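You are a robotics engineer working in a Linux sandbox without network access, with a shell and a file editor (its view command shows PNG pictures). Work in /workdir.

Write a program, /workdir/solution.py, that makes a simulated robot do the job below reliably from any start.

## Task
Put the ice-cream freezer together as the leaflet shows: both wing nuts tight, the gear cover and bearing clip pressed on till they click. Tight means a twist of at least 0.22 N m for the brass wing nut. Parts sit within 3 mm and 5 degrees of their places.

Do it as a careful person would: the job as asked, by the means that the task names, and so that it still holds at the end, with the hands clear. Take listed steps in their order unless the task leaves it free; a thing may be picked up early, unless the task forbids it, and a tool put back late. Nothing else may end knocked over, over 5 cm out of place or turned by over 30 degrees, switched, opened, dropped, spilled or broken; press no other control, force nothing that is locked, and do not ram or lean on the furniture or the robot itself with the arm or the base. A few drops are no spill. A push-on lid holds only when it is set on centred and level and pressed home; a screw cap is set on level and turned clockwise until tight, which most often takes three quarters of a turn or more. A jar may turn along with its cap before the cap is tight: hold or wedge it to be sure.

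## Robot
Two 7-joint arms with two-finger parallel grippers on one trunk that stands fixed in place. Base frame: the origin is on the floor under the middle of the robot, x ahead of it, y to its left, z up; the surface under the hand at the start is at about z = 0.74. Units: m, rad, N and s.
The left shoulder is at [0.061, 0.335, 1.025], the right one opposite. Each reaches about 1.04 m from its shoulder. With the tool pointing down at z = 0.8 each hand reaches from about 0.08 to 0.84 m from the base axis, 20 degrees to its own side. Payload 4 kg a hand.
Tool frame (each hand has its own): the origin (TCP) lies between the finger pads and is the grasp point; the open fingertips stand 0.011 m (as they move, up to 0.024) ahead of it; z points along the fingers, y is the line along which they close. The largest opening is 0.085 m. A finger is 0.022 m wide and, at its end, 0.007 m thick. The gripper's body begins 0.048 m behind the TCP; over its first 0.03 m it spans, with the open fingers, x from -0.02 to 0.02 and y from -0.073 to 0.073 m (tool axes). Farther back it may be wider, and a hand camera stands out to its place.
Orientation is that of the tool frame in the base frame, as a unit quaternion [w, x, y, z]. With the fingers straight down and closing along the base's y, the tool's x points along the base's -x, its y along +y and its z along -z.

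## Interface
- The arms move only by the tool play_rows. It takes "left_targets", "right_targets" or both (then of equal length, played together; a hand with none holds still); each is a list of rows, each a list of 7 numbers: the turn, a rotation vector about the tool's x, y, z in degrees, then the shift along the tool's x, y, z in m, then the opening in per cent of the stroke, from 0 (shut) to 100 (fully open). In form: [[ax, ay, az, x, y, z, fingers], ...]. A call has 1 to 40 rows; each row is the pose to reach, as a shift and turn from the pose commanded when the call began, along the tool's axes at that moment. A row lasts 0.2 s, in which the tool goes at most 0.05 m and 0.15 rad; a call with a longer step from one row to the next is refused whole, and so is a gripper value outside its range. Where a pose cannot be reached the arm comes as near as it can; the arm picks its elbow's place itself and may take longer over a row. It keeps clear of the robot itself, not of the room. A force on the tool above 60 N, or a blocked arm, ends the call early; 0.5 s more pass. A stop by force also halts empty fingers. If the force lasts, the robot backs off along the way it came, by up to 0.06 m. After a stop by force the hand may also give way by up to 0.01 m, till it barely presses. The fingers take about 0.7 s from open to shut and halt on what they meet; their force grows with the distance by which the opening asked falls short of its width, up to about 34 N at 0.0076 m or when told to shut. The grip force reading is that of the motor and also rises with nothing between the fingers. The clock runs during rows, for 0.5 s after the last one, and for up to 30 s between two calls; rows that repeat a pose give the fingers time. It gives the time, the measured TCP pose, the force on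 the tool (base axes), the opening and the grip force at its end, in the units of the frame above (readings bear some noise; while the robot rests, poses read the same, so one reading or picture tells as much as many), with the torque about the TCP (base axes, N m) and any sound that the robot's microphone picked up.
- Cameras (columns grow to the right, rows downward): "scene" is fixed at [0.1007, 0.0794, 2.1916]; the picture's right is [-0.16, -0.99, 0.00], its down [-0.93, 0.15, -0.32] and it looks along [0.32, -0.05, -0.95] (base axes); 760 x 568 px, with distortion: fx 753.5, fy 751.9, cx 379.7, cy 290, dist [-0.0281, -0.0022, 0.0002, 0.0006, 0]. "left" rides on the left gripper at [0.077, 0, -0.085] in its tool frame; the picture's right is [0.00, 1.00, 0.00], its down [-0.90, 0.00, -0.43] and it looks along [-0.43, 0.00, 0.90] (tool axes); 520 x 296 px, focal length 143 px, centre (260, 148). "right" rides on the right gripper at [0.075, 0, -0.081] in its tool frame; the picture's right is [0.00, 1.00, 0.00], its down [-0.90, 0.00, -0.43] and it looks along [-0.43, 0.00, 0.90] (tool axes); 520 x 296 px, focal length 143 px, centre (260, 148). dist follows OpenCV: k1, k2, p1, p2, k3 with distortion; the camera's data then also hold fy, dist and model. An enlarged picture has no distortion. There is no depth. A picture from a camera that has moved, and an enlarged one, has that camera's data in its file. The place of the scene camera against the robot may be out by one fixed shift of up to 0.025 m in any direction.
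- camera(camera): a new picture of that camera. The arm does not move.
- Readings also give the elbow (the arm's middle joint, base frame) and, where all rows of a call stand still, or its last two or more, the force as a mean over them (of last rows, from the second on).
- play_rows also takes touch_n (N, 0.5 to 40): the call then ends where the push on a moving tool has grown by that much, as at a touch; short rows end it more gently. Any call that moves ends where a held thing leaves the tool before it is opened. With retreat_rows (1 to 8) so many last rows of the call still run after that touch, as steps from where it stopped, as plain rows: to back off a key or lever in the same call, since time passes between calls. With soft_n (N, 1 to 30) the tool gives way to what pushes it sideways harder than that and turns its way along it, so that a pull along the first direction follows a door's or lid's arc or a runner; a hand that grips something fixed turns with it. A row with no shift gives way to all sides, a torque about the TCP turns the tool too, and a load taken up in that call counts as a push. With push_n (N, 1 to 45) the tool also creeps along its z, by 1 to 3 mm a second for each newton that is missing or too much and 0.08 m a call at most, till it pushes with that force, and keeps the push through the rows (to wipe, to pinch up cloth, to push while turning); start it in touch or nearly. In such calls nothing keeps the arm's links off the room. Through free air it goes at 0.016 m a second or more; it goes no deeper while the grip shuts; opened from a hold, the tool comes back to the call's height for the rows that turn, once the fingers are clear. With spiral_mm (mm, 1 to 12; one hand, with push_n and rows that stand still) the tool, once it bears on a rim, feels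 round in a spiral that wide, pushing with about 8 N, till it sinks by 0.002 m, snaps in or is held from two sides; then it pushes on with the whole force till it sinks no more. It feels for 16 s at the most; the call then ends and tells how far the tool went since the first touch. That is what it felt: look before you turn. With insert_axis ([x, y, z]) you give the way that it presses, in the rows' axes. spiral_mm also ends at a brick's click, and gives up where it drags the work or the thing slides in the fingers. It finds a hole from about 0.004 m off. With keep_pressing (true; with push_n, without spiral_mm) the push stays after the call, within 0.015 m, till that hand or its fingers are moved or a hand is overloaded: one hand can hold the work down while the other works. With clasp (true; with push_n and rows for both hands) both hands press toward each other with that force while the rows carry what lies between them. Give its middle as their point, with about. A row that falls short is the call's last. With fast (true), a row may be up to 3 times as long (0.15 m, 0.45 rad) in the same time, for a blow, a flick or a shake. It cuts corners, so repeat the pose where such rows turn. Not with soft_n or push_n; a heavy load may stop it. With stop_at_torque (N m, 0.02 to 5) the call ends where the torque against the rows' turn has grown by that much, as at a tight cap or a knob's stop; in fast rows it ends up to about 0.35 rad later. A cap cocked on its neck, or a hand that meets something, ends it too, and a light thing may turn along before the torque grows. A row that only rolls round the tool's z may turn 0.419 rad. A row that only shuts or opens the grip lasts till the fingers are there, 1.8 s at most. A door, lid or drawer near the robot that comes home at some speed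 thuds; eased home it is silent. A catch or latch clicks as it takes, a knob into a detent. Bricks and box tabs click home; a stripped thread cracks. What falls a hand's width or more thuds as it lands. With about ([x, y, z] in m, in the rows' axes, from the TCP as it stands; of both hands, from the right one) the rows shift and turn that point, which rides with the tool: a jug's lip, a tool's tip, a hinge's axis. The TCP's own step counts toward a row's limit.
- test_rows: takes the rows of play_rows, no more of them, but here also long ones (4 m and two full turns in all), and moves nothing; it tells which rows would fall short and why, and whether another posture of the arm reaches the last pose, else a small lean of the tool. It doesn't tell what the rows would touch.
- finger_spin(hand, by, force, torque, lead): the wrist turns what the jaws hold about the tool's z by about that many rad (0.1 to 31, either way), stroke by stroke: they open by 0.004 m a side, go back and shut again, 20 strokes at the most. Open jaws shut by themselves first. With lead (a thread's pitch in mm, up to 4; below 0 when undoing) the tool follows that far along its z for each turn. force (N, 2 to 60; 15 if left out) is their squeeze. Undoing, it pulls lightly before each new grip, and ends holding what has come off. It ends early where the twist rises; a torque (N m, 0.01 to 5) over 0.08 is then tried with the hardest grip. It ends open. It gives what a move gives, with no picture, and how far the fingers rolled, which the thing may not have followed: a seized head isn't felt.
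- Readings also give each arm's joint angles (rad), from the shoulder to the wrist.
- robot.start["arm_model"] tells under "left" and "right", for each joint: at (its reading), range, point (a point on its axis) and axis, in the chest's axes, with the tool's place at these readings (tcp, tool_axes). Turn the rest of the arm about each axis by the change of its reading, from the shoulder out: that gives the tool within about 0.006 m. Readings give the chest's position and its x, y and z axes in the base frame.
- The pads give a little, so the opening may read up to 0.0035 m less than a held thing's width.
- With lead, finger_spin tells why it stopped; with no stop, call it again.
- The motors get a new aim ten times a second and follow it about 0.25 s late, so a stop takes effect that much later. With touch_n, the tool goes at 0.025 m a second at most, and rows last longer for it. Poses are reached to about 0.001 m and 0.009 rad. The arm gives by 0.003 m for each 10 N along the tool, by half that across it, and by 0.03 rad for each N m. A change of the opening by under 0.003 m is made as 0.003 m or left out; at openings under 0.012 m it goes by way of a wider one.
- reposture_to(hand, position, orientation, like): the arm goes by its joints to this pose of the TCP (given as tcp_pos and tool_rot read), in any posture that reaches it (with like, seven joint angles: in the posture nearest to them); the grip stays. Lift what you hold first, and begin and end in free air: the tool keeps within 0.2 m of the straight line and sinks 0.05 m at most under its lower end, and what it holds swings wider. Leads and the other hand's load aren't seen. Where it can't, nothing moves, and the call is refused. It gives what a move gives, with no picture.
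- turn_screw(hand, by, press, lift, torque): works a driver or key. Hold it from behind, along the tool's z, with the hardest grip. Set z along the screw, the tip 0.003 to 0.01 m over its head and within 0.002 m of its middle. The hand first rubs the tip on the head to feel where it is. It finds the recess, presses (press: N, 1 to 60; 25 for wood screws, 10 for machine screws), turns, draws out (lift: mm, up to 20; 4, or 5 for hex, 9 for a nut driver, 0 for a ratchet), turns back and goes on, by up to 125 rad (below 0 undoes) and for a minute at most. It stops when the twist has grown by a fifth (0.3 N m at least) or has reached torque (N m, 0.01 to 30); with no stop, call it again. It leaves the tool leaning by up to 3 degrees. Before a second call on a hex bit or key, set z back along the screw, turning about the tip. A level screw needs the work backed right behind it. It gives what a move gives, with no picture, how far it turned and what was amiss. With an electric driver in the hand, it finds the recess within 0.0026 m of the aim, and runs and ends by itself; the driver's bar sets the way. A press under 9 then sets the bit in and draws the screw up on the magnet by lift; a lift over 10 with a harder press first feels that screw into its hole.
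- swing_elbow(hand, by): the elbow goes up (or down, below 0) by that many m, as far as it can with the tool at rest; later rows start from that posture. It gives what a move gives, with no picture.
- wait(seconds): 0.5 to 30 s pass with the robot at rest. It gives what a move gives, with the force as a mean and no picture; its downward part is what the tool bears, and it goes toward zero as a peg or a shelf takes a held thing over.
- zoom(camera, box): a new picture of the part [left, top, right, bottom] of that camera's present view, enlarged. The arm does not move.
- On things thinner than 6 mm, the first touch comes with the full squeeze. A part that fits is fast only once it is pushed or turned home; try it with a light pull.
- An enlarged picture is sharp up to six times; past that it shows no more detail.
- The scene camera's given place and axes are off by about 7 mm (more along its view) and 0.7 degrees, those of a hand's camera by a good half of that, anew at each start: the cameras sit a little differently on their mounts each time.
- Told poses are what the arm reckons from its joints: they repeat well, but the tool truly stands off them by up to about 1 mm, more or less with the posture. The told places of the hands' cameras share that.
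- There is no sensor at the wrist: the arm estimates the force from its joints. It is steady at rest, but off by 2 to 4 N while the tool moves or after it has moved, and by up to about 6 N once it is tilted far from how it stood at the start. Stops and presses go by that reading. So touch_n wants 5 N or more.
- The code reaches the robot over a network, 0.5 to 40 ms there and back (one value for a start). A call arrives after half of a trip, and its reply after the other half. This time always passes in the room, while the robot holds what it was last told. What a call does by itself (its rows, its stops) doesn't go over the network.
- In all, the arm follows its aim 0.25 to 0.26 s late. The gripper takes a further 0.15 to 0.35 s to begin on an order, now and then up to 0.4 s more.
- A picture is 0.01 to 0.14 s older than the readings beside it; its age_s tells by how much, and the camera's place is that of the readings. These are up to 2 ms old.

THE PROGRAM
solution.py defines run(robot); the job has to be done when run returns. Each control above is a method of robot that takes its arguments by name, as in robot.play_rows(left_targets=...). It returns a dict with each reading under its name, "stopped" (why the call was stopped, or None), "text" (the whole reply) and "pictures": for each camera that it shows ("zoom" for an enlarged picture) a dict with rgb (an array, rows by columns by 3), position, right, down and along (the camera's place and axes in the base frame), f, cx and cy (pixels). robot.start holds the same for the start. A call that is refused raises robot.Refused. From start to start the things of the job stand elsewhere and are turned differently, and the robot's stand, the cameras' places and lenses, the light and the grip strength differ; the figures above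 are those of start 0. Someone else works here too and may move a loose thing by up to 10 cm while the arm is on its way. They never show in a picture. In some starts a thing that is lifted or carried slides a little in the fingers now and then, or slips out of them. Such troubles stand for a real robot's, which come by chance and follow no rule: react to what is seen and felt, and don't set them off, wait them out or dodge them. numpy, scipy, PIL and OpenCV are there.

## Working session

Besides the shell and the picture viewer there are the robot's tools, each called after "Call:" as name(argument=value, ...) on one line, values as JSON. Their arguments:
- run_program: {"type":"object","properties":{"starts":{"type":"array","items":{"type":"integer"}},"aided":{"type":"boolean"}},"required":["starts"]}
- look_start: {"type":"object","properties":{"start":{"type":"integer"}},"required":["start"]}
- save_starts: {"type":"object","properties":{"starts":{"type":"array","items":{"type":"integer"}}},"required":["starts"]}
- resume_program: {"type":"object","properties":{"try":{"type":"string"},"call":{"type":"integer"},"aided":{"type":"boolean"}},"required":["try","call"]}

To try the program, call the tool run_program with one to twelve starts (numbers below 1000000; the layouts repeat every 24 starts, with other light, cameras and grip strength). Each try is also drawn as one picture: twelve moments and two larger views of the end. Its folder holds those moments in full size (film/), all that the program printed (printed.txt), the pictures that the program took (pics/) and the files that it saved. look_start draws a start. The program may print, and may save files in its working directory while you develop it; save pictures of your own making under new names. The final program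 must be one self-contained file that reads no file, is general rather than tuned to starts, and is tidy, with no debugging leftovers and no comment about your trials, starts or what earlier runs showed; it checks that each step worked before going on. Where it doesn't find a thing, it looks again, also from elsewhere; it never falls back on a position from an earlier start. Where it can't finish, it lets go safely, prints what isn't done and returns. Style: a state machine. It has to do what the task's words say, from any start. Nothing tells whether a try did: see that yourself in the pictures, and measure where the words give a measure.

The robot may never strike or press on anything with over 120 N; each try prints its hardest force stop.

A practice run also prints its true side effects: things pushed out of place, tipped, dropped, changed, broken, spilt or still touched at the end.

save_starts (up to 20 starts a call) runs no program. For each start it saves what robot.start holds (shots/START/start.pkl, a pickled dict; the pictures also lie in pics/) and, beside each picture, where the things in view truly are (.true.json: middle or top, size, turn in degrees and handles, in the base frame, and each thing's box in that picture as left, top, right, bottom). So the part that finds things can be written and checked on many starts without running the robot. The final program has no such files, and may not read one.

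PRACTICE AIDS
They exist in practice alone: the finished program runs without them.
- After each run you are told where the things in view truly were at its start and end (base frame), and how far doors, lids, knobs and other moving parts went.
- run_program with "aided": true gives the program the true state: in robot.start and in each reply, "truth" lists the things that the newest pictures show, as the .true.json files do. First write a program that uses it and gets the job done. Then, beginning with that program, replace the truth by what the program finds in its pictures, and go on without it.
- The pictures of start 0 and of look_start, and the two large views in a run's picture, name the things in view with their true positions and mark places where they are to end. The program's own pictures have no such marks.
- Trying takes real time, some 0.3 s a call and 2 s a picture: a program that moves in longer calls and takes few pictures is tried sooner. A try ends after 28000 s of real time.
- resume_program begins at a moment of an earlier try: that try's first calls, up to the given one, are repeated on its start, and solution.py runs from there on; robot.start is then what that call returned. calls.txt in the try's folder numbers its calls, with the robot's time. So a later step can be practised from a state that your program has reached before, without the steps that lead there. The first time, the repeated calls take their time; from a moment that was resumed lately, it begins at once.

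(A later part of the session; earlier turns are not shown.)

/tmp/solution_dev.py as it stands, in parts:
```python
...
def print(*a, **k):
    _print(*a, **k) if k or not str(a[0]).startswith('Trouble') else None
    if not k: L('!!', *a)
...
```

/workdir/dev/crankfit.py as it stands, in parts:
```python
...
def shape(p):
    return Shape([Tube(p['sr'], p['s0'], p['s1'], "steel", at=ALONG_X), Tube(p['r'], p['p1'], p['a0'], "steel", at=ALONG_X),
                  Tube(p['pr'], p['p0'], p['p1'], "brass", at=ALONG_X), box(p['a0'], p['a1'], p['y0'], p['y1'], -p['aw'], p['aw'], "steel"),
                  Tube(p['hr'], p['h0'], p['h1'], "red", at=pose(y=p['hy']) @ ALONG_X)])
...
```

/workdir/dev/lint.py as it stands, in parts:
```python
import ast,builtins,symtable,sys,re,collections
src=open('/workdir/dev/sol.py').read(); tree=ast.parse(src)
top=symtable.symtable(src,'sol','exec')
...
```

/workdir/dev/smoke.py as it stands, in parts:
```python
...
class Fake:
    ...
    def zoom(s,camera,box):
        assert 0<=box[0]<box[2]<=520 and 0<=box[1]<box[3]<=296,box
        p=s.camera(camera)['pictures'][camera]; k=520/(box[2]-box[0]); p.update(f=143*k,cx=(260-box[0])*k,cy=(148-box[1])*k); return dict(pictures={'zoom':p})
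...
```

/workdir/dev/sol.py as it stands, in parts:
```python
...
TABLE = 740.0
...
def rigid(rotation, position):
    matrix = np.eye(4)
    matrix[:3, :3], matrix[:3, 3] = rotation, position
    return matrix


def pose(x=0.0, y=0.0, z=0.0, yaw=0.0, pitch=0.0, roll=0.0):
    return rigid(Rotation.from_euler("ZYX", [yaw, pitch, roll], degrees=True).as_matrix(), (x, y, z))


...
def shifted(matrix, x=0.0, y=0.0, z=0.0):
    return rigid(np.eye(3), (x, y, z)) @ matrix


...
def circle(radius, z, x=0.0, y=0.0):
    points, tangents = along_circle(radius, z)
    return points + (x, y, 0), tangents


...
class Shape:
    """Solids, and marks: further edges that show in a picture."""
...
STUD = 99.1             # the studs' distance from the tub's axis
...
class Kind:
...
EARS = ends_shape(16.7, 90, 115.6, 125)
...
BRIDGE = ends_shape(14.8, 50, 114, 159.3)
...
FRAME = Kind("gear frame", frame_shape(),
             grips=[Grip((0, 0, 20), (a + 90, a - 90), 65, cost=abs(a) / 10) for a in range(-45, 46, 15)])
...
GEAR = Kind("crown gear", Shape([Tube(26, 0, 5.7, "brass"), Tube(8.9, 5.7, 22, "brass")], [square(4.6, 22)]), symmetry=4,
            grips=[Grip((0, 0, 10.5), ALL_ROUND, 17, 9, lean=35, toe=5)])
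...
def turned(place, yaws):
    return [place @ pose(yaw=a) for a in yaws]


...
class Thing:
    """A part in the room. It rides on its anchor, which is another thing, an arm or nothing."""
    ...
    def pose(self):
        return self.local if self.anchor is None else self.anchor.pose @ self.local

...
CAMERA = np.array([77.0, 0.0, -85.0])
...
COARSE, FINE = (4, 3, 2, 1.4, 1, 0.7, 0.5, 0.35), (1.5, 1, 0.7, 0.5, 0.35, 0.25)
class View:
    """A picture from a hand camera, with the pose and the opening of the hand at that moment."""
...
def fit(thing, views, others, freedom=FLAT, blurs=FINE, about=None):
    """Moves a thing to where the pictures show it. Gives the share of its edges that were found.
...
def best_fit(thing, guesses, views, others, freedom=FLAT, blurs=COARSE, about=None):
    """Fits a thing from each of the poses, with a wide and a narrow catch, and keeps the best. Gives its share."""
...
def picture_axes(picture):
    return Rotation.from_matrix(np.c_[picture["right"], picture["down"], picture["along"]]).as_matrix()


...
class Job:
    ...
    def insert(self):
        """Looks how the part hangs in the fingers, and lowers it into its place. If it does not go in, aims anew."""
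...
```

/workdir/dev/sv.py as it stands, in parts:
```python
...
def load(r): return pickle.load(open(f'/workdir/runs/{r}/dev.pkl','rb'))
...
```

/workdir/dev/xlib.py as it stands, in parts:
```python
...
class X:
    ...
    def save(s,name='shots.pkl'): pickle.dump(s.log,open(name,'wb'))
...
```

Call:
run_program(starts=[313,315,322,323,324,328,330,331,332,333,334,335])

```text
start 313: the program ran to its end; ended at 1088 s after 766 calls; force stops 0; side effects: none; picture: runs/038_start313/film.png
truly, at the start (base frame, m): wooden freezer tub middle [0.6, 0.03, 0.827], turned -90.0 degrees; cream cylinder middle [0.759, 0.172, 0.802], turned 95.0 degrees; dasher middle [0.559, 0.231, 0.82], turned 154.0 degrees; white scraper middle [0.731, 0.33, 0.804], turned -74.0 degrees; white scraper middle [0.712, 0.395, 0.804], turned 106.0 degrees; cylinder lid middle [0.541, 0.371, 0.749], turned -2.0 degrees; blue gear frame middle [0.627, -0.232, 0.76], turned 85.0 degrees; black spacer middle [0.437, 0.346, 0.753], turned -58.0 degrees; black spacer middle [0.47, 0.288, 0.753], turned 168.0 degrees; brass crown gear middle [0.44, 0.009, 0.751], turned 60.0 degrees; freezer crank middle [0.455, -0.225, 0.751], turned 161.0 degrees; brass wing nut middle [0.47, -0.08, 0.751], turned -54.0 degrees; brass wing nut middle [0.766, -0.381, 0.751], turned -103.0 degrees; blue gear cover middle [0.761, -0.003, 0.754], turned -51.0 degrees; black bearing clip middle [0.846, -0.146, 0.75], turned -115.0 degrees
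truly, at the end (base frame, m): wooden freezer tub middle [0.6, 0.029, 0.827], turned -92.0 degrees; cream cylinder middle [0.601, 0.028, 0.814], turned 4.0 degrees; dasher middle [0.601, 0.028, 0.836], turned 88.0 degrees; white scraper middle [0.6, 0.003, 0.82], turned -92.0 degrees; cylinder lid middle [0.6, 0.028, 0.88], turned -32.0 degrees; blue gear frame middle [0.637, 0.029, 0.911], turned -92.0 degrees; black spacer middle [0.598, -0.07, 0.878], turned -159.0 degrees; black spacer middle [0.604, 0.128, 0.878], turned 163.0 degrees; brass crown gear middle [0.601, 0.028, 0.91], turned 84.0 degrees; freezer crank middle [0.697, 0.027, 0.892], turned -91.0 degrees; brass wing nut middle [0.603, 0.128, 0.91], turned 45.0 degrees; brass wing nut middle [0.598, -0.07, 0.91], turned -85.0 degrees; blue gear cover middle [0.6, 0.03, 0.941], turned -97.0 degrees; black bearing clip middle [0.697, 0.027, 0.925], turned -89.0 degrees
The freezer is put together.

start 315: the program ran to its end; ended at 1126 s after 762 calls; force stops 0; side effects: none; picture: runs/038_start315/film.png
truly, at the start (base frame, m): wooden freezer tub middle [0.623, 0.1, 0.827], turned -95.0 degrees; cream cylinder middle [0.717, 0.301, 0.802], turned 108.0 degrees; dasher middle [0.567, 0.321, 0.82], turned 33.0 degrees; white scraper middle [0.731, 0.408, 0.804], turned -77.0 degrees; white scraper middle [0.715, 0.474, 0.804], turned 103.0 degrees; cylinder lid middle [0.506, 0.477, 0.749], turned -98.0 degrees; blue gear frame middle [0.691, -0.162, 0.76], turned -98.0 degrees; black spacer middle [0.452, 0.195, 0.753], turned 12.0 degrees; black spacer middle [0.445, 0.284, 0.753], turned -130.0 degrees; brass crown gear middle [0.468, 0.068, 0.751], turned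 -22.0 degrees; freezer crank middle [0.502, -0.195, 0.751], turned 143.0 degrees; brass wing nut middle [0.832, -0.128, 0.751], turned 155.0 degrees; brass wing nut middle [0.64, -0.442, 0.751], turned 23.0 degrees; blue gear cover middle [0.799, 0.163, 0.754], turned 161.0 degrees; black bearing clip middle [0.81, 0.0, 0.75], turned 111.0 degrees; drying stand middle [0.723, 0.441, 0.792], turned -77.0 degrees
truly, at the end (base frame, m): wooden freezer tub middle [0.623, 0.105, 0.827], turned -99.0 degrees; cream cylinder middle [0.623, 0.105, 0.814], turned 84.0 degrees; dasher middle [0.624, 0.104, 0.836], turned 80.0 degrees; white scraper middle [0.628, 0.129, 0.82], turned 80.0 degrees; cylinder lid middle [0.624, 0.104, 0.88], turned -136.0 degrees; blue gear frame middle [0.658, 0.099, 0.911], turned -99.0 degrees; black spacer middle [0.607, 0.007, 0.878], turned -25.0 degrees; black spacer middle [0.638, 0.203, 0.878], turned -138.0 degrees; brass crown gear middle [0.624, 0.104, 0.91], turned 78.0 degrees; freezer crank middle [0.718, 0.09, 0.892], turned -99.0 degrees; brass wing nut middle [0.638, 0.203, 0.91], turned 83.0 degrees; brass wing nut middle [0.607, 0.007, 0.91], turned 84.0 degrees; blue gear cover middle [0.622, 0.105, 0.941], turned -177.0 degrees; black bearing clip middle [0.718, 0.09, 0.925], turned 81.0 degrees
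The freezer is put together.

start 322: the program ran to its end; ended at 1084 s after 739 calls; force stops 0; side effects: none; picture: runs/038_start322/film.png
truly, at the start (base frame, m): wooden freezer tub middle [0.576, 0.07, 0.827], turned -91.0 degrees; cream cylinder middle [0.764, 0.114, 0.802], turned 147.0 degrees; dasher middle [0.509, 0.287, 0.82], turned -62.0 degrees; white scraper middle [0.704, 0.279, 0.804], turned -74.0 degrees; white scraper middle [0.686, 0.345, 0.804], turned 106.0 degrees; cylinder lid middle [0.652, 0.457, 0.749], turned 44.0 degrees; blue gear frame middle [0.682, -0.193, 0.76], turned -94.0 degrees; black spacer middle [0.461, 0.505, 0.753], turned 130.0 degrees; black spacer middle [0.427, 0.151, 0.753], turned 180.0 degrees; brass crown gear middle [0.553, -0.096, 0.751], turned -105.0 degrees; freezer crank middle [0.457, -0.157, 0.751], turned 153.0 degrees; brass wing nut middle [0.845, -0.312, 0.751], turned 93.0 degrees; brass wing nut middle [0.7, -0.4, 0.751], turned 55.0 degrees; blue gear cover middle [0.811, -0.034, 0.754], turned 179.0 degrees; black bearing clip middle [0.553, -0.211, 0.75], turned -167.0 degrees; drying stand middle [0.695, 0.312, 0.792], turned -74.0 degrees
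truly, at the end (base frame, m): wooden freezer tub middle [0.575, 0.065, 0.827], turned -92.0 degrees; cream cylinder middle [0.575, 0.065, 0.814], turned 114.0 degrees; dasher middle [0.576, 0.064, 0.836], turned -91.0 degrees; white scraper middle [0.575, 0.039, 0.82], turned -91.0 degrees; cylinder lid middle [0.575, 0.064, 0.88], turned -4.0 degrees; blue gear frame middle [0.611, 0.063, 0.911], turned -92.0 degrees; black spacer middle [0.579, 0.164, 0.878], turned 82.0 degrees; black spacer middle [0.571, -0.033, 0.878], turned 103.0 degrees; brass crown gear middle [0.576, 0.064, 0.91], turned -2.0 degrees; freezer crank middle [0.672, 0.06, 0.892], turned -92.0 degrees; brass wing nut middle [0.579, 0.164, 0.91], turned 111.0 degrees; brass wing nut middle [0.571, -0.034, 0.91], turned 89.0 degrees; blue gear cover middle [0.574, 0.065, 0.941], turned -154.0 degrees; black bearing clip middle [0.671, 0.061, 0.925], turned -93.0 degrees
The freezer is put together.

start 323: the program ran to its end; ended at 1135 s after 772 calls; force stops 0; side effects: none; picture: runs/038_start323/film.png
truly, at the start (base frame, m): wooden freezer tub middle [0.627, 0.102, 0.827], turned -87.0 degrees; cream cylinder middle [0.772, 0.334, 0.802], turned -15.0 degrees; dasher middle [0.529, 0.345, 0.82], turned -22.0 degrees; white scraper middle [0.643, 0.484, 0.804], turned -117.0 degrees; white scraper middle [0.674, 0.544, 0.804], turned 63.0 degrees; cylinder lid middle [0.529, 0.541, 0.749], turned 19.0 degrees; blue gear frame middle [0.797, -0.243, 0.76], turned -85.0 degrees; black spacer middle [0.425, 0.496, 0.753], turned 151.0 degrees; black spacer middle [0.766, 0.232, 0.753], turned -84.0 degrees; brass crown gear middle [0.623, -0.15, 0.751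], turned -111.0 degrees; freezer crank middle [0.465, -0.148, 0.751], turned 163.0 degrees; brass wing nut middle [0.49, 0.026, 0.751], turned -62.0 degrees; brass wing nut middle [0.578, -0.231, 0.751], turned -82.0 degrees; blue gear cover middle [0.791, 0.121, 0.754], turned -88.0 degrees; black bearing clip middle [0.64, -0.31, 0.75], turned -22.0 degrees
truly, at the end (base frame, m): wooden freezer tub middle [0.626, 0.102, 0.827], turned -86.0 degrees; cream cylinder middle [0.627, 0.101, 0.814], turned -87.0 degrees; dasher middle [0.627, 0.101, 0.836], turned -86.0 degrees; white scraper middle [0.625, 0.126, 0.82], turned 94.0 degrees; white scraper middle [0.629, 0.076, 0.82], turned -86.0 degrees; cylinder lid middle [0.627, 0.101, 0.88], turned -36.0 degrees; blue gear frame middle [0.663, 0.104, 0.911], turned -86.0 degrees; black spacer middle [0.62, 0.2, 0.878], turned 110.0 degrees; black spacer middle [0.633, 0.003, 0.878], turned -96.0 degrees; brass crown gear middle [0.627, 0.101, 0.91], turned -83.0 degrees; freezer crank middle [0.722, 0.108, 0.892], turned -86.0 degrees; brass wing nut middle [0.62, 0.2, 0.91], turned 47.0 degrees; brass wing nut middle [0.633, 0.003, 0.91], turned -85.0 degrees; blue gear cover middle [0.626, 0.102, 0.941], turned -84.0 degrees; black bearing clip middle [0.723, 0.108, 0.925], turned -86.0 degrees; drying stand middle [0.659, 0.514, 0.792], turned -117.0 degrees
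The freezer is put together.

start 324: the program ran to its end; ended at 1391 s after 897 calls; force stops 0; side effects: none; picture: runs/038_start324/film.png
truly, at the start (base frame, m): wooden freezer tub middle [0.652, 0.086, 0.827], turned 16.0 degrees; cream cylinder middle [0.74, 0.297, 0.802], turned 29.0 degrees; dasher middle [0.524, 0.276, 0.82], turned -85.0 degrees; white scraper middle [0.743, 0.416, 0.804], turned -88.0 degrees; white scraper middle [0.74, 0.484, 0.804], turned 92.0 degrees; cylinder lid middle [0.603, 0.435, 0.749], turned -99.0 degrees; blue gear frame middle [0.685, -0.178, 0.76], turned -91.0 degrees; black spacer middle [0.406, 0.212, 0.753], turned -2.0 degrees; black spacer middle [0.486, 0.479, 0.753], turned -19.0 degrees; brass crown gear middle [0.704, -0.393, 0.751], turned 77.0 degrees; freezer crank middle [0.545, -0.221, 0.751], turned 153.0 degrees; brass wing nut middle [0.627, -0.424, 0.751], turned -42.0 degrees; brass wing nut middle [0.851, -0.247, 0.751], turned 26.0 degrees; blue gear cover middle [0.821, -0.152, 0.754], turned 110.0 degrees; black bearing clip middle [0.54, -0.386, 0.75], turned 134.0 degrees
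truly, at the end (base frame, m): wooden freezer tub middle [0.645, 0.092, 0.827], turned 61.0 degrees; cream cylinder middle [0.645, 0.091, 0.814], turned 5.0 degrees; dasher middle [0.645, 0.092, 0.836], turned -118.0 degrees; white scraper middle [0.658, 0.114, 0.82], turned 62.0 degrees; cylinder lid middle [0.645, 0.091, 0.88], turned -143.0 degrees; blue gear frame middle [0.613, 0.11, 0.911], turned 61.0 degrees; black spacer middle [0.596, 0.005, 0.878], turned -22.0 degrees; black spacer middle [0.693, 0.178, 0.878], turned -74.0 degrees; brass crown gear middle [0.646, 0.092, 0.91], turned 154.0 degrees; freezer crank middle [0.56, 0.14, 0.892], turned 61.0 degrees; brass wing nut middle [0.596, 0.005, 0.91], turned -91.0 degrees; brass wing nut middle [0.693, 0.178, 0.91], turned 36.0 degrees; blue gear cover middle [0.646, 0.092, 0.941], turned 129.0 degrees; black bearing clip middle [0.561, 0.139, 0.925], turned 60.0 degrees
Trouble: the spacer is not where it was
Trouble: the spacer has slipped out of the fingers
The freezer is put together.

start 328: the program ran to its end; ended at 1131 s after 757 calls; force stops 0; side effects: none; picture: runs/038_start328/film.png
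truly, at the start (base frame, m): wooden freezer tub middle [0.559, -0.006, 0.827], turned 177.0 degrees; cream cylinder middle [0.807, 0.271, 0.802], turned -26.0 degrees; dasher middle [0.634, 0.149, 0.82], turned 177.0 degrees; white scraper middle [0.645, 0.23, 0.804], turned -85.0 degrees; white scraper middle [0.639, 0.297, 0.804], turned 95.0 degrees; cylinder lid middle [0.522, 0.293, 0.749], turned -157.0 degrees; blue gear frame middle [0.858, -0.42, 0.76], turned -61.0 degrees; black spacer middle [0.748, -0.101, 0.753], turned 32.0 degrees; black spacer middle [0.62, 0.375, 0.753], turned 50.0 degrees; brass crown gear middle [0.561, -0.167, 0.751], turned -84.0 degrees; freezer crank middle [0.53, -0.338, 0.751], turned 169.0 degrees; brass wing nut middle [0.443, -0.151, 0.751], turned -30.0 degrees; brass wing nut middle [0.611, -0.464, 0.751], turned 82.0 degrees; blue gear cover middle [0.709, -0.19, 0.754], turned 148.0 degrees; black bearing clip middle [0.799, -0.212, 0.75], turned 126.0 degrees
truly, at the end (base frame, m): wooden freezer tub middle [0.536, -0.017, 0.827], turned 178.0 degrees; cream cylinder middle [0.537, -0.017, 0.814], turned -90.0 degrees; dasher middle [0.538, -0.017, 0.836], turned 179.0 degrees; white scraper middle [0.563, -0.018, 0.82], turned -1.0 degrees; white scraper middle [0.513, -0.016, 0.82], turned 179.0 degrees; cylinder lid middle [0.538, -0.017, 0.88], turned -166.0 degrees; blue gear frame middle [0.538, 0.019, 0.911], turned -2.0 degrees; black spacer middle [0.636, -0.022, 0.878], turned 44.0 degrees; black spacer middle [0.437, -0.013, 0.878], turned 18.0 degrees; brass crown gear middle [0.538, -0.017, 0.91], turned -1.0 degrees; freezer crank middle [0.541, 0.08, 0.892], turned -2.0 degrees; brass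 wing nut middle [0.438, -0.013, 0.91], turned 13.0 degrees; brass wing nut middle [0.635, -0.021, 0.91], turned 95.0 degrees; blue gear cover middle [0.537, -0.018, 0.941], turned 161.0 degrees; black bearing clip middle [0.541, 0.079, 0.925], turned 178.0 degrees; drying stand middle [0.641, 0.264, 0.792], turned -85.0 degrees
The freezer is put together.

start 330: the program ran to its end; ended at 1286 s after 839 calls; force stops 0; side effects: none; picture: runs/038_start330/film.png
truly, at the start (base frame, m): wooden freezer tub middle [0.621, 0.1, 0.827], turned -89.0 degrees; cream cylinder middle [0.778, 0.128, 0.802], turned -8.0 degrees; dasher middle [0.449, 0.148, 0.82], turned 72.0 degrees; white scraper middle [0.766, 0.34, 0.804], turned -98.0 degrees; white scraper middle [0.774, 0.407, 0.804], turned 82.0 degrees; cylinder lid middle [0.616, 0.324, 0.749], turned 54.0 degrees; blue gear frame middle [0.754, -0.382, 0.76], turned 116.0 degrees; black spacer middle [0.515, 0.429, 0.753], turned 138.0 degrees; black spacer middle [0.517, 0.288, 0.753], turned 98.0 degrees; brass crown gear middle [0.461, -0.268, 0.751], turned 112.0 degrees; freezer crank middle [0.449, -0.136, 0.751], turned 160.0 degrees; brass wing nut middle [0.623, -0.122, 0.751], turned 102.0 degrees; brass wing nut middle [0.866, -0.155, 0.751], turned 119.0 degrees; blue gear cover middle [0.721, -0.103, 0.754], turned 1.0 degrees; black bearing clip middle [0.499, 0.056, 0.75], turned -8.0 degrees; drying stand middle [0.77, 0.373, 0.792], turned -98.0 degrees
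truly, at the end (base frame, m): wooden freezer tub middle [0.619, 0.103, 0.827], turned -91.0 degrees; cream cylinder middle [0.62, 0.104, 0.814], turned -61.0 degrees; dasher middle [0.621, 0.104, 0.836], turned 89.0 degrees; white scraper middle [0.621, 0.129, 0.82], turned 89.0 degrees; cylinder lid middle [0.62, 0.103, 0.88], turned 23.0 degrees; blue gear frame middle [0.656, 0.103, 0.911], turned -91.0 degrees; black spacer middle [0.62, 0.202, 0.878], turned 108.0 degrees; black spacer middle [0.618, 0.005, 0.878], turned 66.0 degrees; brass crown gear middle [0.621, 0.103, 0.91], turned 89.0 degrees; freezer crank middle [0.716, 0.102, 0.892], turned -91.0 degrees; brass wing nut middle [0.618, 0.004, 0.91], turned 82.0 degrees; brass wing nut middle [0.621, 0.202, 0.91], turned 104.0 degrees; blue gear cover middle [0.619, 0.104, 0.941], turned 31.0 degrees; black bearing clip middle [0.716, 0.103, 0.925], turned 89.0 degrees
Trouble: the gear frame has slipped out of the fingers
The freezer is put together.

start 331: the program ran to its end; ended at 1304 s after 887 calls; force stops 0; side effects: none; picture: runs/038_start331/film.png
truly, at the start (base frame, m): wooden freezer tub middle [0.58, 0.064, 0.827], turned -90.0 degrees; cream cylinder middle [0.744, 0.222, 0.802], turned -99.0 degrees; dasher middle [0.456, 0.269, 0.82], turned -126.0 degrees; white scraper middle [0.705, 0.356, 0.804], turned -90.0 degrees; white scraper middle [0.705, 0.424, 0.804], turned 90.0 degrees; cylinder lid middle [0.497, 0.403, 0.749], turned -85.0 degrees; blue gear frame middle [0.676, -0.203, 0.76], turned -92.0 degrees; black spacer middle [0.44, 0.125, 0.753], turned 66.0 degrees; black spacer middle [0.667, 0.543, 0.753], turned -8.0 degrees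; brass crown gear middle [0.803, 0.09, 0.751], turned 110.0 degrees; freezer crank middle [0.466, -0.195, 0.751], turned 150.0 degrees; brass wing nut middle [0.603, -0.433, 0.751], turned -34.0 degrees; brass wing nut middle [0.762, -0.396, 0.751], turned 126.0 degrees; blue gear cover middle [0.867, -0.312, 0.754], turned 18.0 degrees; black bearing clip middle [0.577, -0.194, 0.75], turned -94.0 degrees
truly, at the end (base frame, m): wooden freezer tub middle [0.581, 0.064, 0.827], turned -91.0 degrees; cream cylinder middle [0.581, 0.064, 0.814], turned -84.0 degrees; dasher middle [0.582, 0.063, 0.836], turned -92.0 degrees; white scraper middle [0.581, 0.038, 0.82], turned -92.0 degrees; cylinder lid middle [0.581, 0.063, 0.88], turned -131.0 degrees; blue gear frame middle [0.617, 0.063, 0.911], turned -91.0 degrees; black spacer middle [0.579, -0.035, 0.878], turned 65.0 degrees; black spacer middle [0.584, 0.164, 0.878], turned -39.0 degrees; brass crown gear middle [0.582, 0.063, 0.91], turned 87.0 degrees; freezer crank middle [0.678, 0.062, 0.892], turned -91.0 degrees; brass wing nut middle [0.579, -0.035, 0.91], turned -90.0 degrees; brass wing nut middle [0.583, 0.163, 0.91], turned 48.0 degrees; blue gear cover middle [0.58, 0.064, 0.941], turned 23.0 degrees; black bearing clip middle [0.677, 0.062, 0.925], turned -92.0 degrees; drying stand middle [0.706, 0.391, 0.792], turned -90.0 degrees
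Trouble: the scraper has slipped out of the fingers
Trouble: the gear cover has slipped out of the fingers
The freezer is put together.

start 332: the program ran to its end; ended at 1226 s after 807 calls; force stops 0; side effects: none; picture: runs/038_start332/film.png
truly, at the start (base frame, m): wooden freezer tub middle [0.657, -0.027, 0.827], turned -87.0 degrees; cream cylinder middle [0.837, 0.19, 0.802], turned 63.0 degrees; dasher middle [0.686, 0.178, 0.82], turned -68.0 degrees; white scraper middle [0.74, 0.286, 0.804], turned -87.0 degrees; white scraper middle [0.737, 0.354, 0.804], turned 93.0 degrees; cylinder lid middle [0.612, 0.316, 0.749], turned -87.0 degrees; blue gear frame middle [0.85, -0.477, 0.76], turned -78.0 degrees; black spacer middle [0.548, 0.15, 0.753], turned 130.0 degrees; black spacer middle [0.51, 0.32, 0.753], turned -118.0 degrees; brass crown gear middle [0.51, -0.051, 0.751], turned -4.0 degrees; freezer crank middle [0.525, -0.252, 0.751], turned 161.0 degrees; brass wing nut middle [0.637, -0.343, 0.751], turned -91.0 degrees; brass wing nut middle [0.617, -0.461, 0.751], turned -73.0 degrees; blue gear cover middle [0.708, -0.252, 0.754], turned 156.0 degrees; black bearing clip middle [0.788, -0.042, 0.75], turned -132.0 degrees
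truly, at the end (base frame, m): wooden freezer tub middle [0.612, 0.031, 0.827], turned -62.0 degrees; cream cylinder middle [0.613, 0.031, 0.814], turned 26.0 degrees; dasher middle [0.614, 0.029, 0.836], turned -63.0 degrees; cylinder lid middle [0.613, 0.03, 0.88], turned -122.0 degrees; blue gear frame middle [0.645, 0.048, 0.911], turned -62.0 degrees; black spacer middle [0.659, -0.056, 0.878], turned -126.0 degrees; black spacer middle [0.565, 0.118, 0.878], turned -150.0 degrees; brass crown gear middle [0.614, 0.029, 0.91], turned -60.0 degrees; freezer crank middle [0.698, 0.076, 0.892], turned -62.0 degrees; brass wing nut middle [0.566, 0.119, 0.91], turned -80.0 degrees; brass wing nut middle [0.659, -0.056, 0.91], turned -110.0 degrees; blue gear cover middle [0.612, 0.031, 0.941], turned -176.0 degrees; black bearing clip middle [0.698, 0.076, 0.925], turned -61.0 degrees
The freezer is put together.

start 333: the program ran to its end; ended at 1108 s after 755 calls; force stops 0; side effects: none; picture: runs/038_start333/film.png
truly, at the start (base frame, m): wooden freezer tub middle [0.6, 0.08, 0.827], turned -90.0 degrees; cream cylinder middle [0.651, 0.28, 0.802], turned -178.0 degrees; dasher middle [0.444, 0.217, 0.82], turned 176.0 degrees; white scraper middle [0.689, 0.389, 0.804], turned -88.0 degrees; white scraper middle [0.686, 0.457, 0.804], turned 92.0 degrees; cylinder lid middle [0.517, 0.391, 0.749], turned -115.0 degrees; blue gear frame middle [0.667, -0.182, 0.76], turned -75.0 degrees; black spacer middle [0.797, 0.347, 0.753], turned 172.0 degrees; black spacer middle [0.454, 0.011, 0.753], turned -84.0 degrees; brass crown gear middle [0.741, 0.138, 0.751], turned 89.0 degrees; freezer crank middle [0.491, -0.171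, 0.751], turned 165.0 degrees; brass wing nut middle [0.774, -0.354, 0.751], turned -136.0 degrees; brass wing nut middle [0.531, -0.395, 0.751], turned -30.0 degrees; blue gear cover middle [0.756, 0.005, 0.754], turned 2.0 degrees; black bearing clip middle [0.672, -0.371, 0.75], turned 9.0 degrees
truly, at the end (base frame, m): wooden freezer tub middle [0.599, 0.082, 0.827], turned -91.0 degrees; cream cylinder middle [0.599, 0.082, 0.814], turned 167.0 degrees; dasher middle [0.599, 0.081, 0.836], turned 90.0 degrees; white scraper middle [0.6, 0.106, 0.82], turned 90.0 degrees; white scraper middle [0.599, 0.055, 0.82], turned -90.0 degrees; cylinder lid middle [0.599, 0.081, 0.88], turned -146.0 degrees; blue gear frame middle [0.635, 0.081, 0.911], turned -91.0 degrees; black spacer middle [0.601, 0.181, 0.878], turned 155.0 degrees; black spacer middle [0.596, -0.017, 0.878], turned -131.0 degrees; brass crown gear middle [0.6, 0.08, 0.91], turned 90.0 degrees; freezer crank middle [0.695, 0.08, 0.892], turned -91.0 degrees; brass wing nut middle [0.601, 0.181, 0.91], turned -73.0 degrees; brass wing nut middle [0.597, -0.017, 0.91], turned -100.0 degrees; blue gear cover middle [0.598, 0.082, 0.941], turned -13.0 degrees; black bearing clip middle [0.695, 0.08, 0.925], turned 89.0 degrees; drying stand middle [0.688, 0.423, 0.792], turned -87.0 degrees
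The freezer is put together.

start 334: the program ran to its end; ended at 1236 s after 812 calls; force stops 0; side effects: none; picture: runs/038_start334/film.png
truly, at the start (base frame, m): wooden freezer tub middle [0.659, 0.083, 0.827], turned 6.0 degrees; cream cylinder middle [0.78, 0.296, 0.802], turned -155.0 degrees; dasher middle [0.619, 0.263, 0.82], turned -165.0 degrees; white scraper middle [0.755, 0.411, 0.804], turned -111.0 degrees; white scraper middle [0.779, 0.474, 0.804], turned 69.0 degrees; cylinder lid middle [0.508, 0.457, 0.749], turned -109.0 degrees; blue gear frame middle [0.667, -0.188, 0.76], turned -111.0 degrees; black spacer middle [0.627, 0.426, 0.753], turned -124.0 degrees; black spacer middle [0.446, 0.062, 0.753], turned 140.0 degrees; brass crown gear middle [0.444, 0.141, 0.751], turned -155.0 degrees; freezer crank middle [0.475, -0.174, 0.751], turned 157.0 degrees; brass wing nut middle [0.457, -0.371, 0.751], turned -119.0 degrees; brass wing nut middle [0.72, -0.401, 0.751], turned 157.0 degrees; blue gear cover middle [0.797, -0.081, 0.754], turned -93.0 degrees; black bearing clip middle [0.573, -0.412, 0.75], turned -107.0 degrees; drying stand middle [0.767, 0.442, 0.792], turned -111.0 degrees
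truly, at the end (base frame, m): wooden freezer tub middle [0.658, 0.084, 0.827], turned 62.0 degrees; cream cylinder middle [0.658, 0.083, 0.814], turned 100.0 degrees; dasher middle [0.66, 0.083, 0.836], turned -120.0 degrees; white scraper middle [0.648, 0.06, 0.82], turned -120.0 degrees; cylinder lid middle [0.659, 0.083, 0.88], turned -156.0 degrees; blue gear frame middle [0.625, 0.1, 0.911], turned 62.0 degrees; black spacer middle [0.705, 0.171, 0.878], turned -151.0 degrees; black spacer middle [0.611, -0.004, 0.878], turned 125.0 degrees; brass crown gear middle [0.66, 0.082, 0.91], turned -119.0 degrees; freezer crank middle [0.571, 0.129, 0.892], turned 62.0 degrees; brass wing nut middle [0.704, 0.171, 0.91], turned -132.0 degrees; brass wing nut middle [0.611, -0.004, 0.91], turned 87.0 degrees; blue gear cover middle [0.658, 0.083, 0.941], turned -80.0 degrees; black bearing clip middle [0.572, 0.128, 0.925], turned 62.0 degrees
The freezer is put together.

start 335: the program ran to its end; ended at 1170 s after 785 calls; force stops 0; side effects: none; picture: runs/038_start335/film.png
truly, at the start (base frame, m): wooden freezer tub middle [0.65, 0.034, 0.827], turned -91.0 degrees; cream cylinder middle [0.831, 0.015, 0.802], turned 57.0 degrees; dasher middle [0.622, 0.258, 0.82], turned -104.0 degrees; white scraper middle [0.733, 0.391, 0.804], turned -69.0 degrees; white scraper middle [0.709, 0.454, 0.804], turned 111.0 degrees; cylinder lid middle [0.843, 0.209, 0.749], turned -151.0 degrees; blue gear frame middle [0.774, -0.27, 0.76], turned -84.0 degrees; black spacer middle [0.6, 0.45, 0.753], turned -8.0 degrees; black spacer middle [0.819, 0.453, 0.753], turned -37.0 degrees; brass crown gear middle [0.603, -0.253, 0.751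], turned -91.0 degrees; freezer crank middle [0.51, -0.207, 0.751], turned 166.0 degrees; brass wing nut middle [0.495, -0.091, 0.751], turned -169.0 degrees; brass wing nut middle [0.666, -0.492, 0.751], turned -134.0 degrees; blue gear cover middle [0.784, -0.175, 0.754], turned -83.0 degrees; black bearing clip middle [0.608, -0.356, 0.75], turned -96.0 degrees
truly, at the end (base frame, m): wooden freezer tub middle [0.651, 0.034, 0.827], turned -93.0 degrees; cream cylinder middle [0.651, 0.033, 0.814], turned 24.0 degrees; dasher middle [0.651, 0.033, 0.836], turned -93.0 degrees; white scraper middle [0.653, 0.058, 0.82], turned 87.0 degrees; cylinder lid middle [0.651, 0.033, 0.88], turned 180.0 degrees; blue gear frame middle [0.687, 0.032, 0.911], turned -93.0 degrees; black spacer middle [0.657, 0.132, 0.878], turned -63.0 degrees; black spacer middle [0.645, -0.065, 0.878], turned -56.0 degrees; brass crown gear middle [0.652, 0.033, 0.91], turned -92.0 degrees; freezer crank middle [0.749, 0.028, 0.892], turned -93.0 degrees; brass wing nut middle [0.656, 0.133, 0.91], turned -145.0 degrees; brass wing nut middle [0.645, -0.065, 0.91], turned -101.0 degrees; blue gear cover middle [0.65, 0.034, 0.941], turned -71.0 degrees; black bearing clip middle [0.747, 0.028, 0.925], turned 87.0 degrees
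The freezer is put together.
```

```bash
cd /workdir; cmp solution.py runs/038_start335/solution.py && echo same; ls runs/038_start332/pics | wc -l; ls runs/038_start332/pics | head -8; ls runs/038_start332/pics | tail -4; f=$(ls runs/038_start332/pics/*zoom.json | head -1); cat $f | cut -c1-600; python3 -c "
from PIL import Image
print(Image.open('runs/038_start332/film/'+sorted(__import__('os').listdir('runs/038_start332/film'))[-1]).size)"
```

```text
same
372
000_left.json
000_left.png
000_right.json
000_right.png
000_scene.json
000_scene.png
006_zoom.json
006_zoom.png
847_zoom.json
847_zoom.png
849_zoom.json
849_zoom.png
{"position": [0.4775, 0.4493, 1.1644], "right": [0.0041, -1.0, -0.0012], "down": [-0.9015, -0.0042, 0.4327], "along": [-0.4327, -0.0007, -0.9015], "f": 529.2, "cx": 260.0, "cy": -22.2, "age_s": 0.053}
(640, 400)
```

```bash
cd /workdir; cat > dev/verify.py <<'E'
import json,glob,sys,numpy as np
from PIL import Image,ImageDraw
TUBS={313:(.6,.029),315:(.623,.105),322:(.575,.065),323:(.626,.102),324:(.645,.092),328:(.536,-.017),330:(.619,.103),331:(.581,.064),332:(.612,.031),333:(.599,.082),334:(.658,.084),335:(.651,.034)}
A=Image.new('RGB',(4*330,3*300)); B=Image.new('RGB',(4*330,3*300))
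for n,(s,c) in enumerate(TUBS.items()):
    cans,tubs=[],[]
    for f in sorted(glob.glob(f'runs/038_start{s}/pics/*zoom.json'),key=lambda f:int(f.split('/')[-1].split('_')[0])):
        j=json.load(open(f)); p=np.array(j['position']); R=np.c_[j['right'],j['down'],j['along']]
        ray=R@((260-j['cx'])/j['f'],(148-j['cy'])/j['f'],1); t=(0.877-p[2])/ray[2]; hit=p+t*ray; span=296/j['f']*t*1000
        near=np.hypot(*(hit[:2]-c))
        if near<0.03 and 112<span<128: cans.append(f)
        if near<0.04 and span>220: tubs.append(f)
    print(s,[f.split('/')[-1][:3] for f in cans])
    early=[f for f in cans if int(f.split('/')[-1].split('_')[0])<0.5*int(tubs[-1].split('/')[-1].split('_')[0])]
    for M,f in ((A,early[-1]),(B,tubs[-1])):
        im=Image.open(f.replace('.json','.png')).crop((95,0,425,296)); ImageDraw.Draw(im).text((3,3),f"{s} #{f.split('/')[-1][:3]}",fill='yellow'); M.paste(im,(n%4*330,n//4*300))
A.save('pics/cans.png'); B.save('pics/ends.png')
E
python3 dev/verify.py
```

```text
313 ['113', '230', '246', '248', '734', '746', '748']
315 ['113', '232', '248', '250', '755']
322 ['113', '231', '247', '249', '719', '730', '732']
323 ['114', '233', '249', '251']
324 ['127', '142', '161', '277', '292', '295', '893']
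328 ['130', '246', '262', '264']
330 ['113', '233', '249', '251', '833', '835']
331 ['113', '300', '316', '318', '881', '883']
332 ['141', '260', '276', '278']
333 ['113', '233', '249', '251', '748']
334 ['127', '158', '278', '294', '296']
335 ['146', '263', '279', '281']
```

```bash
cd /workdir; sed -i 's/(A,early\[-1\])/(A,early[-3])/' dev/verify.py; python3 dev/verify.py >/dev/null
```

```text
(no output)
```

View /workdir/pics/cans.png

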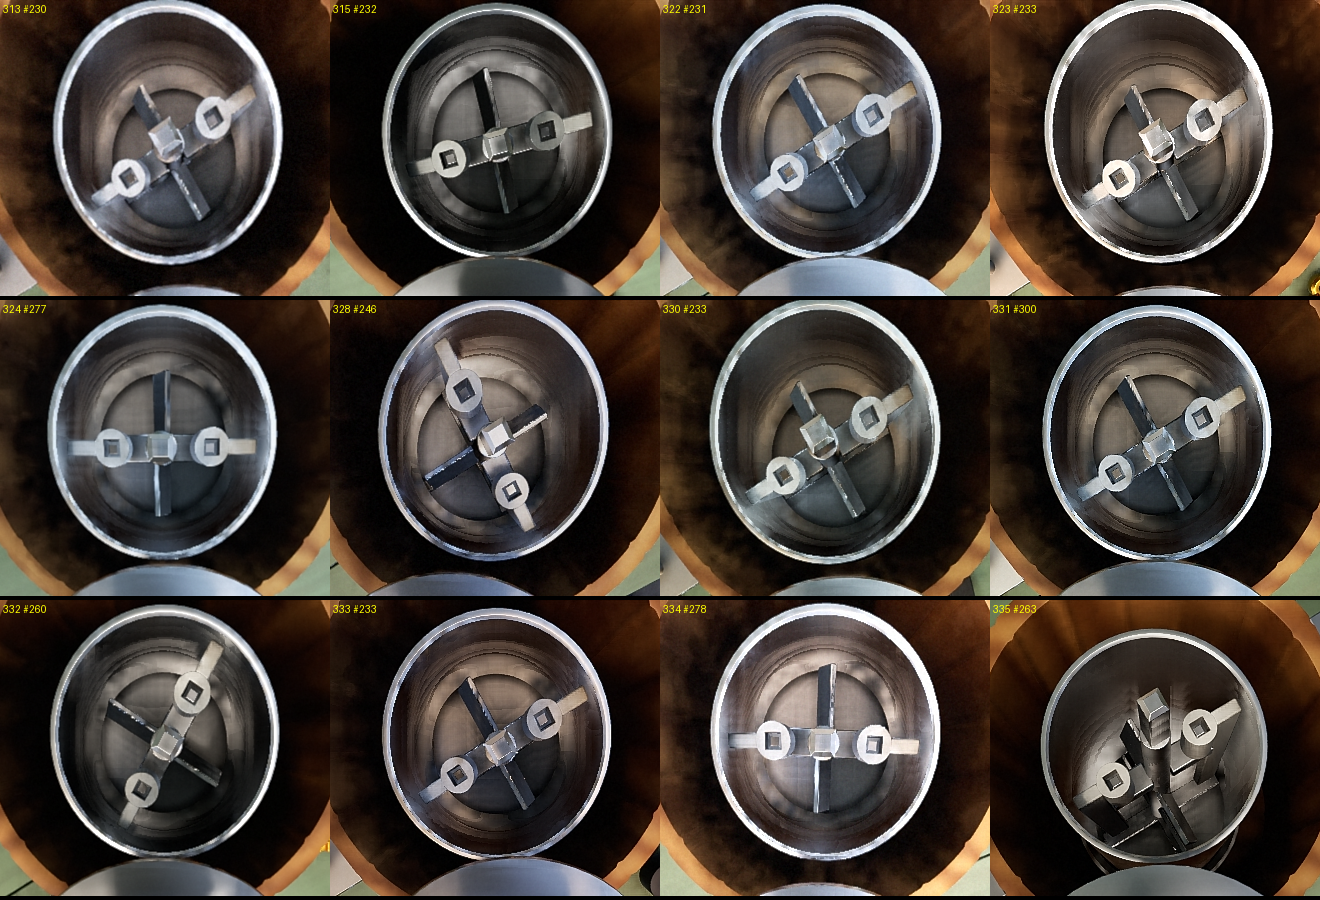

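View /workdir/pics/ends.png

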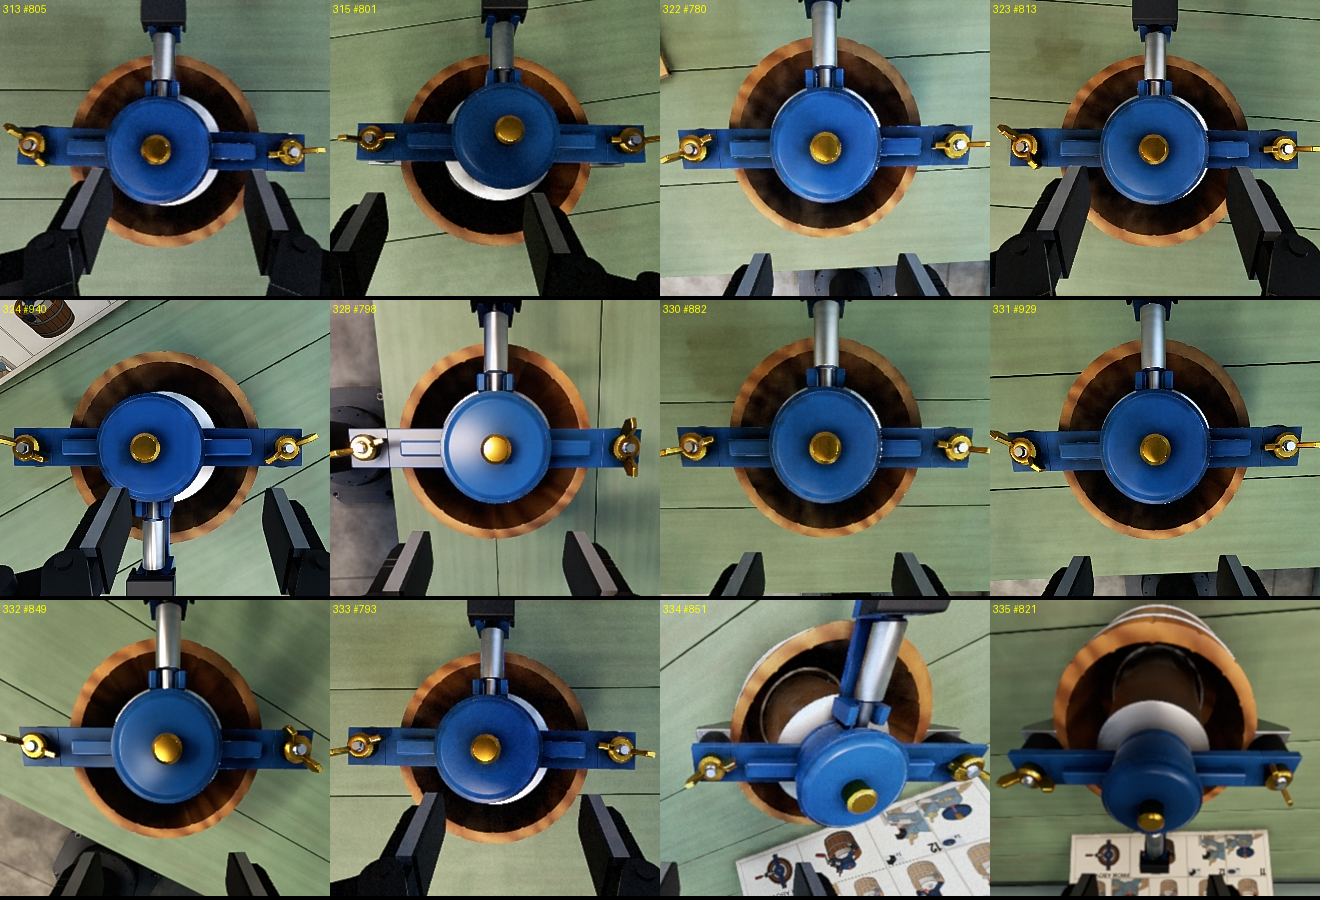

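```bash
cd /workdir; cat > dev/offs.py <<'E'
import json,glob,sys,types,numpy as np
sys.path.insert(0,'/workdir/dev')
from sol import *
from PIL import Image
TUBS={313:(600,29,-92),315:(623,105,-99),322:(575,65,-92),323:(626,102,-86),324:(645,92,61),328:(536,-17,-2),330:(619,103,-91),331:(581,64,-91),332:(612,31,-62),333:(599,82,-91),334:(658,84,62),335:(651,34,-93)}
M=rigid(np.c_[(0,1,0),(-0.903,0,-0.4297),(-0.4297,0,0.903)],CAMERA)
arm=types.SimpleNamespace(mount=M,width=60)
def view(f):
    j=json.load(open(f)); j['rgb']=np.array(Image.open(f.replace('.json','.png')).convert('RGB'))
    cam=rigid(picture_axes(j),1000*np.array(j['position'])); return View(j,arm,cam@inv(M))
STUDS=Kind('studs',Shape([],[circle(3.9,175,STUD),circle(3.9,175,-STUD)])); STUDS.shape.points=EARS.points
for s,(x,y,yaw) in TUBS.items():
    fs=sorted(glob.glob(f'runs/038_start{s}/pics/*zoom.json'),key=lambda f:int(f.split('/')[-1].split('_')[0])); T=pose(x,y,TABLE,yaw=yaw); out=[]
    for f in fs[-32:]:
        j=json.load(open(f)); p=1000*np.array(j['position']); R=np.c_[j['right'],j['down'],j['along']]
        ray=R@((260-j['cx'])/j['f'],(148-j['cy'])/j['f'],1); t=(865-p[2])/ray[2]; hit=p+t*ray
        if norm(hit[:2]-(x,y))>40 or 296/j['f']*t<220: continue
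        v=[view(f)]; ref=Thing(Kind('b',BRIDGE),T); fr=Thing(FRAME,T@pose(z=151))
        a=best_fit(fr,[shifted(fr.pose,i,k) for i in (-5,0,5) for k in (-5,0,5)],v,[],(4,4,4,0,0,3))
        T2=fr.pose@pose(z=-151); st=Thing(STUDS,T2); b=fit(st,v,[],(1,1,0,0,0,1),FINE[1:])
        g=Thing(GEAR,T2@pose(z=159)); c=best_fit(g,turned(g.pose,range(0,90,15)),v,[fr],(3,3,0,0,0,10),FINE)
        if a>0.55 and c>0.55: out.append(f"#{f.split('/')[-1][:3]} gear-studs {np.round((g.pose-st.pose)[:2,3],1)}={norm((g.pose-st.pose)[:2,3]):.1f} frame-studs {norm((fr.pose-st.pose)[:2,3]):.1f} ({a:.2f} {b:.2f} {c:.2f} nadir {norm(p[:2]-(x,y)):.0f})")
    print(s,*out,sep='\n   ')
E
time python3 dev/offs.py 2>&1 | tail -60
```

```text
313
   #686 gear-studs [ 0.5 -0.9]=1.0 frame-studs 0.7 (0.63 0.66 0.60 nadir 3)
   #700 gear-studs [ 1.2 -0.7]=1.4 frame-studs 1.1 (0.63 0.67 0.68 nadir 77)
   #720 gear-studs [ 0.4 -1.4]=1.5 frame-studs 0.4 (0.65 0.67 0.59 nadir 12)
   #732 gear-studs [ 0.4 -0.4]=0.6 frame-studs 0.9 (0.64 0.72 0.69 nadir 86)
315
   #696 gear-studs [ 0.5 -0.9]=1.1 frame-studs 1.6 (0.68 0.73 0.61 nadir 21)
   #708 gear-studs [ 2. -2.]=2.8 frame-studs 1.1 (0.68 0.76 0.70 nadir 44)
   #740 gear-studs [ 1.6 -0.9]=1.9 frame-studs 0.5 (0.68 0.77 0.71 nadir 68)
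322
   #672 gear-studs [ 1.9 -1.6]=2.5 frame-studs 0.7 (0.72 0.68 0.71 nadir 22)
   #684 gear-studs [ 2.1 -1.3]=2.5 frame-studs 0.6 (0.68 0.54 0.74 nadir 45)
   #704 gear-studs [ 2.2 -1. ]=2.4 frame-studs 0.6 (0.69 0.73 0.67 nadir 30)
   #717 gear-studs [ 1.  -1.2]=1.6 frame-studs 0.5 (0.71 0.75 0.76 nadir 45)
323
   #706 gear-studs [ 1.4 -1.3]=1.9 frame-studs 0.2 (0.75 0.77 0.73 nadir 2)
   #719 gear-studs [ 0.8 -1.7]=1.9 frame-studs 0.8 (0.68 0.79 0.71 nadir 67)
   #738 gear-studs [ 1.7 -1.2]=2.0 frame-studs 0.3 (0.70 0.76 0.64 nadir 1)
   #752 gear-studs [ 1.  -1.7]=2.0 frame-studs 0.5 (0.72 0.76 0.64 nadir 31)
324
   #814 gear-studs [-0.4 -0.6]=0.7 frame-studs 0.8 (0.77 0.72 0.82 nadir 14)
   #828 gear-studs [0.5 0.6]=0.8 frame-studs 0.9 (0.56 0.65 0.64 nadir 11)
   #842 gear-studs [0.5 0.5]=0.7 frame-studs 0.8 (0.59 0.76 0.67 nadir 23)
   #864 gear-studs [0.6 0.9]=1.0 frame-studs 0.9 (0.64 0.71 0.60 nadir 17)
   #878 gear-studs [ 1.7 -0.1]=1.7 frame-studs 1.7 (0.68 0.42 0.79 nadir 35)
328
   #694 gear-studs [3.7 0.7]=3.8 frame-studs 2.2 (0.74 0.73 0.76 nadir 4)
   #707 gear-studs [3.4 0.1]=3.4 frame-studs 1.8 (0.67 0.60 0.72 nadir 29)
   #726 gear-studs [2.5 1. ]=2.7 frame-studs 1.1 (0.69 0.70 0.75 nadir 17)
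   #738 gear-studs [3.7 0.3]=3.7 frame-studs 2.1 (0.65 0.78 0.75 nadir 37)
330
   #774 gear-studs [ 2.  -0.4]=2.0 frame-studs 0.0 (0.73 0.00 0.71 nadir 4)
   #788 gear-studs [ 2.7 -0.6]=2.8 frame-studs 0.6 (0.67 0.75 0.67 nadir 33)
   #807 gear-studs [ 2.5 -0.2]=2.5 frame-studs 0.6 (0.70 0.75 0.62 nadir 6)
   #820 gear-studs [1.6 0.3]=1.7 frame-studs 0.7 (0.68 0.68 0.72 nadir 21)
331
   #836 gear-studs [ 0.1 -1.9]=1.9 frame-studs 1.5 (0.71 0.79 0.78 nadir 28)
   #868 gear-studs [ 1.6 -0.7]=1.7 frame-studs 0.5 (0.66 0.68 0.74 nadir 62)
332
   #743 gear-studs [ 1.8 -1.9]=2.6 frame-studs 0.3 (0.68 0.67 0.59 nadir 14)
   #756 gear-studs [ 2.4 -1.6]=2.9 frame-studs 0.8 (0.70 0.80 0.76 nadir 61)
   #775 gear-studs [ 1.7 -1.9]=2.5 frame-studs 0.6 (0.69 0.83 0.71 nadir 3)
   #788 gear-studs [ 1.8 -1.7]=2.5 frame-studs 0.6 (0.71 0.82 0.79 nadir 18)
333
   #687 gear-studs [ 1.6 -1.4]=2.1 frame-studs 0.7 (0.70 0.74 0.70 nadir 33)
   #701 gear-studs [ 0.8 -2. ]=2.1 frame-studs 0.5 (0.69 0.75 0.72 nadir 68)
   #720 gear-studs [-0.3 -2.1]=2.1 frame-studs 1.2 (0.68 0.70 0.68 nadir 24)
   #732 gear-studs [ 1.  -1.8]=2.1 frame-studs 0.1 (0.67 0.79 0.73 nadir 64)
334
   #728 gear-studs [ 1.8 -0.5]=1.8 frame-studs 0.4 (0.75 0.71 0.76 nadir 16)
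   #740 gear-studs [ 2.  -0.4]=2.1 frame-studs 0.4 (0.64 0.75 0.73 nadir 14)
   #752 gear-studs [ 2.2 -0.5]=2.3 frame-studs 0.2 (0.64 0.76 0.67 nadir 29)
335
   #714 gear-studs [ 0.3 -0.1]=0.3 frame-studs 1.2 (0.62 0.71 0.62 nadir 7)
   #726 gear-studs [ 1.  -1.6]=1.9 frame-studs 0.2 (0.57 0.65 0.63 nadir 75)
   #758 gear-studs [ 0.2 -0.8]=0.8 frame-studs 0.7 (0.61 0.71 0.68 nadir 39)
real	2m3.395s
user	1m59.882s
sys	0m0.349s
```

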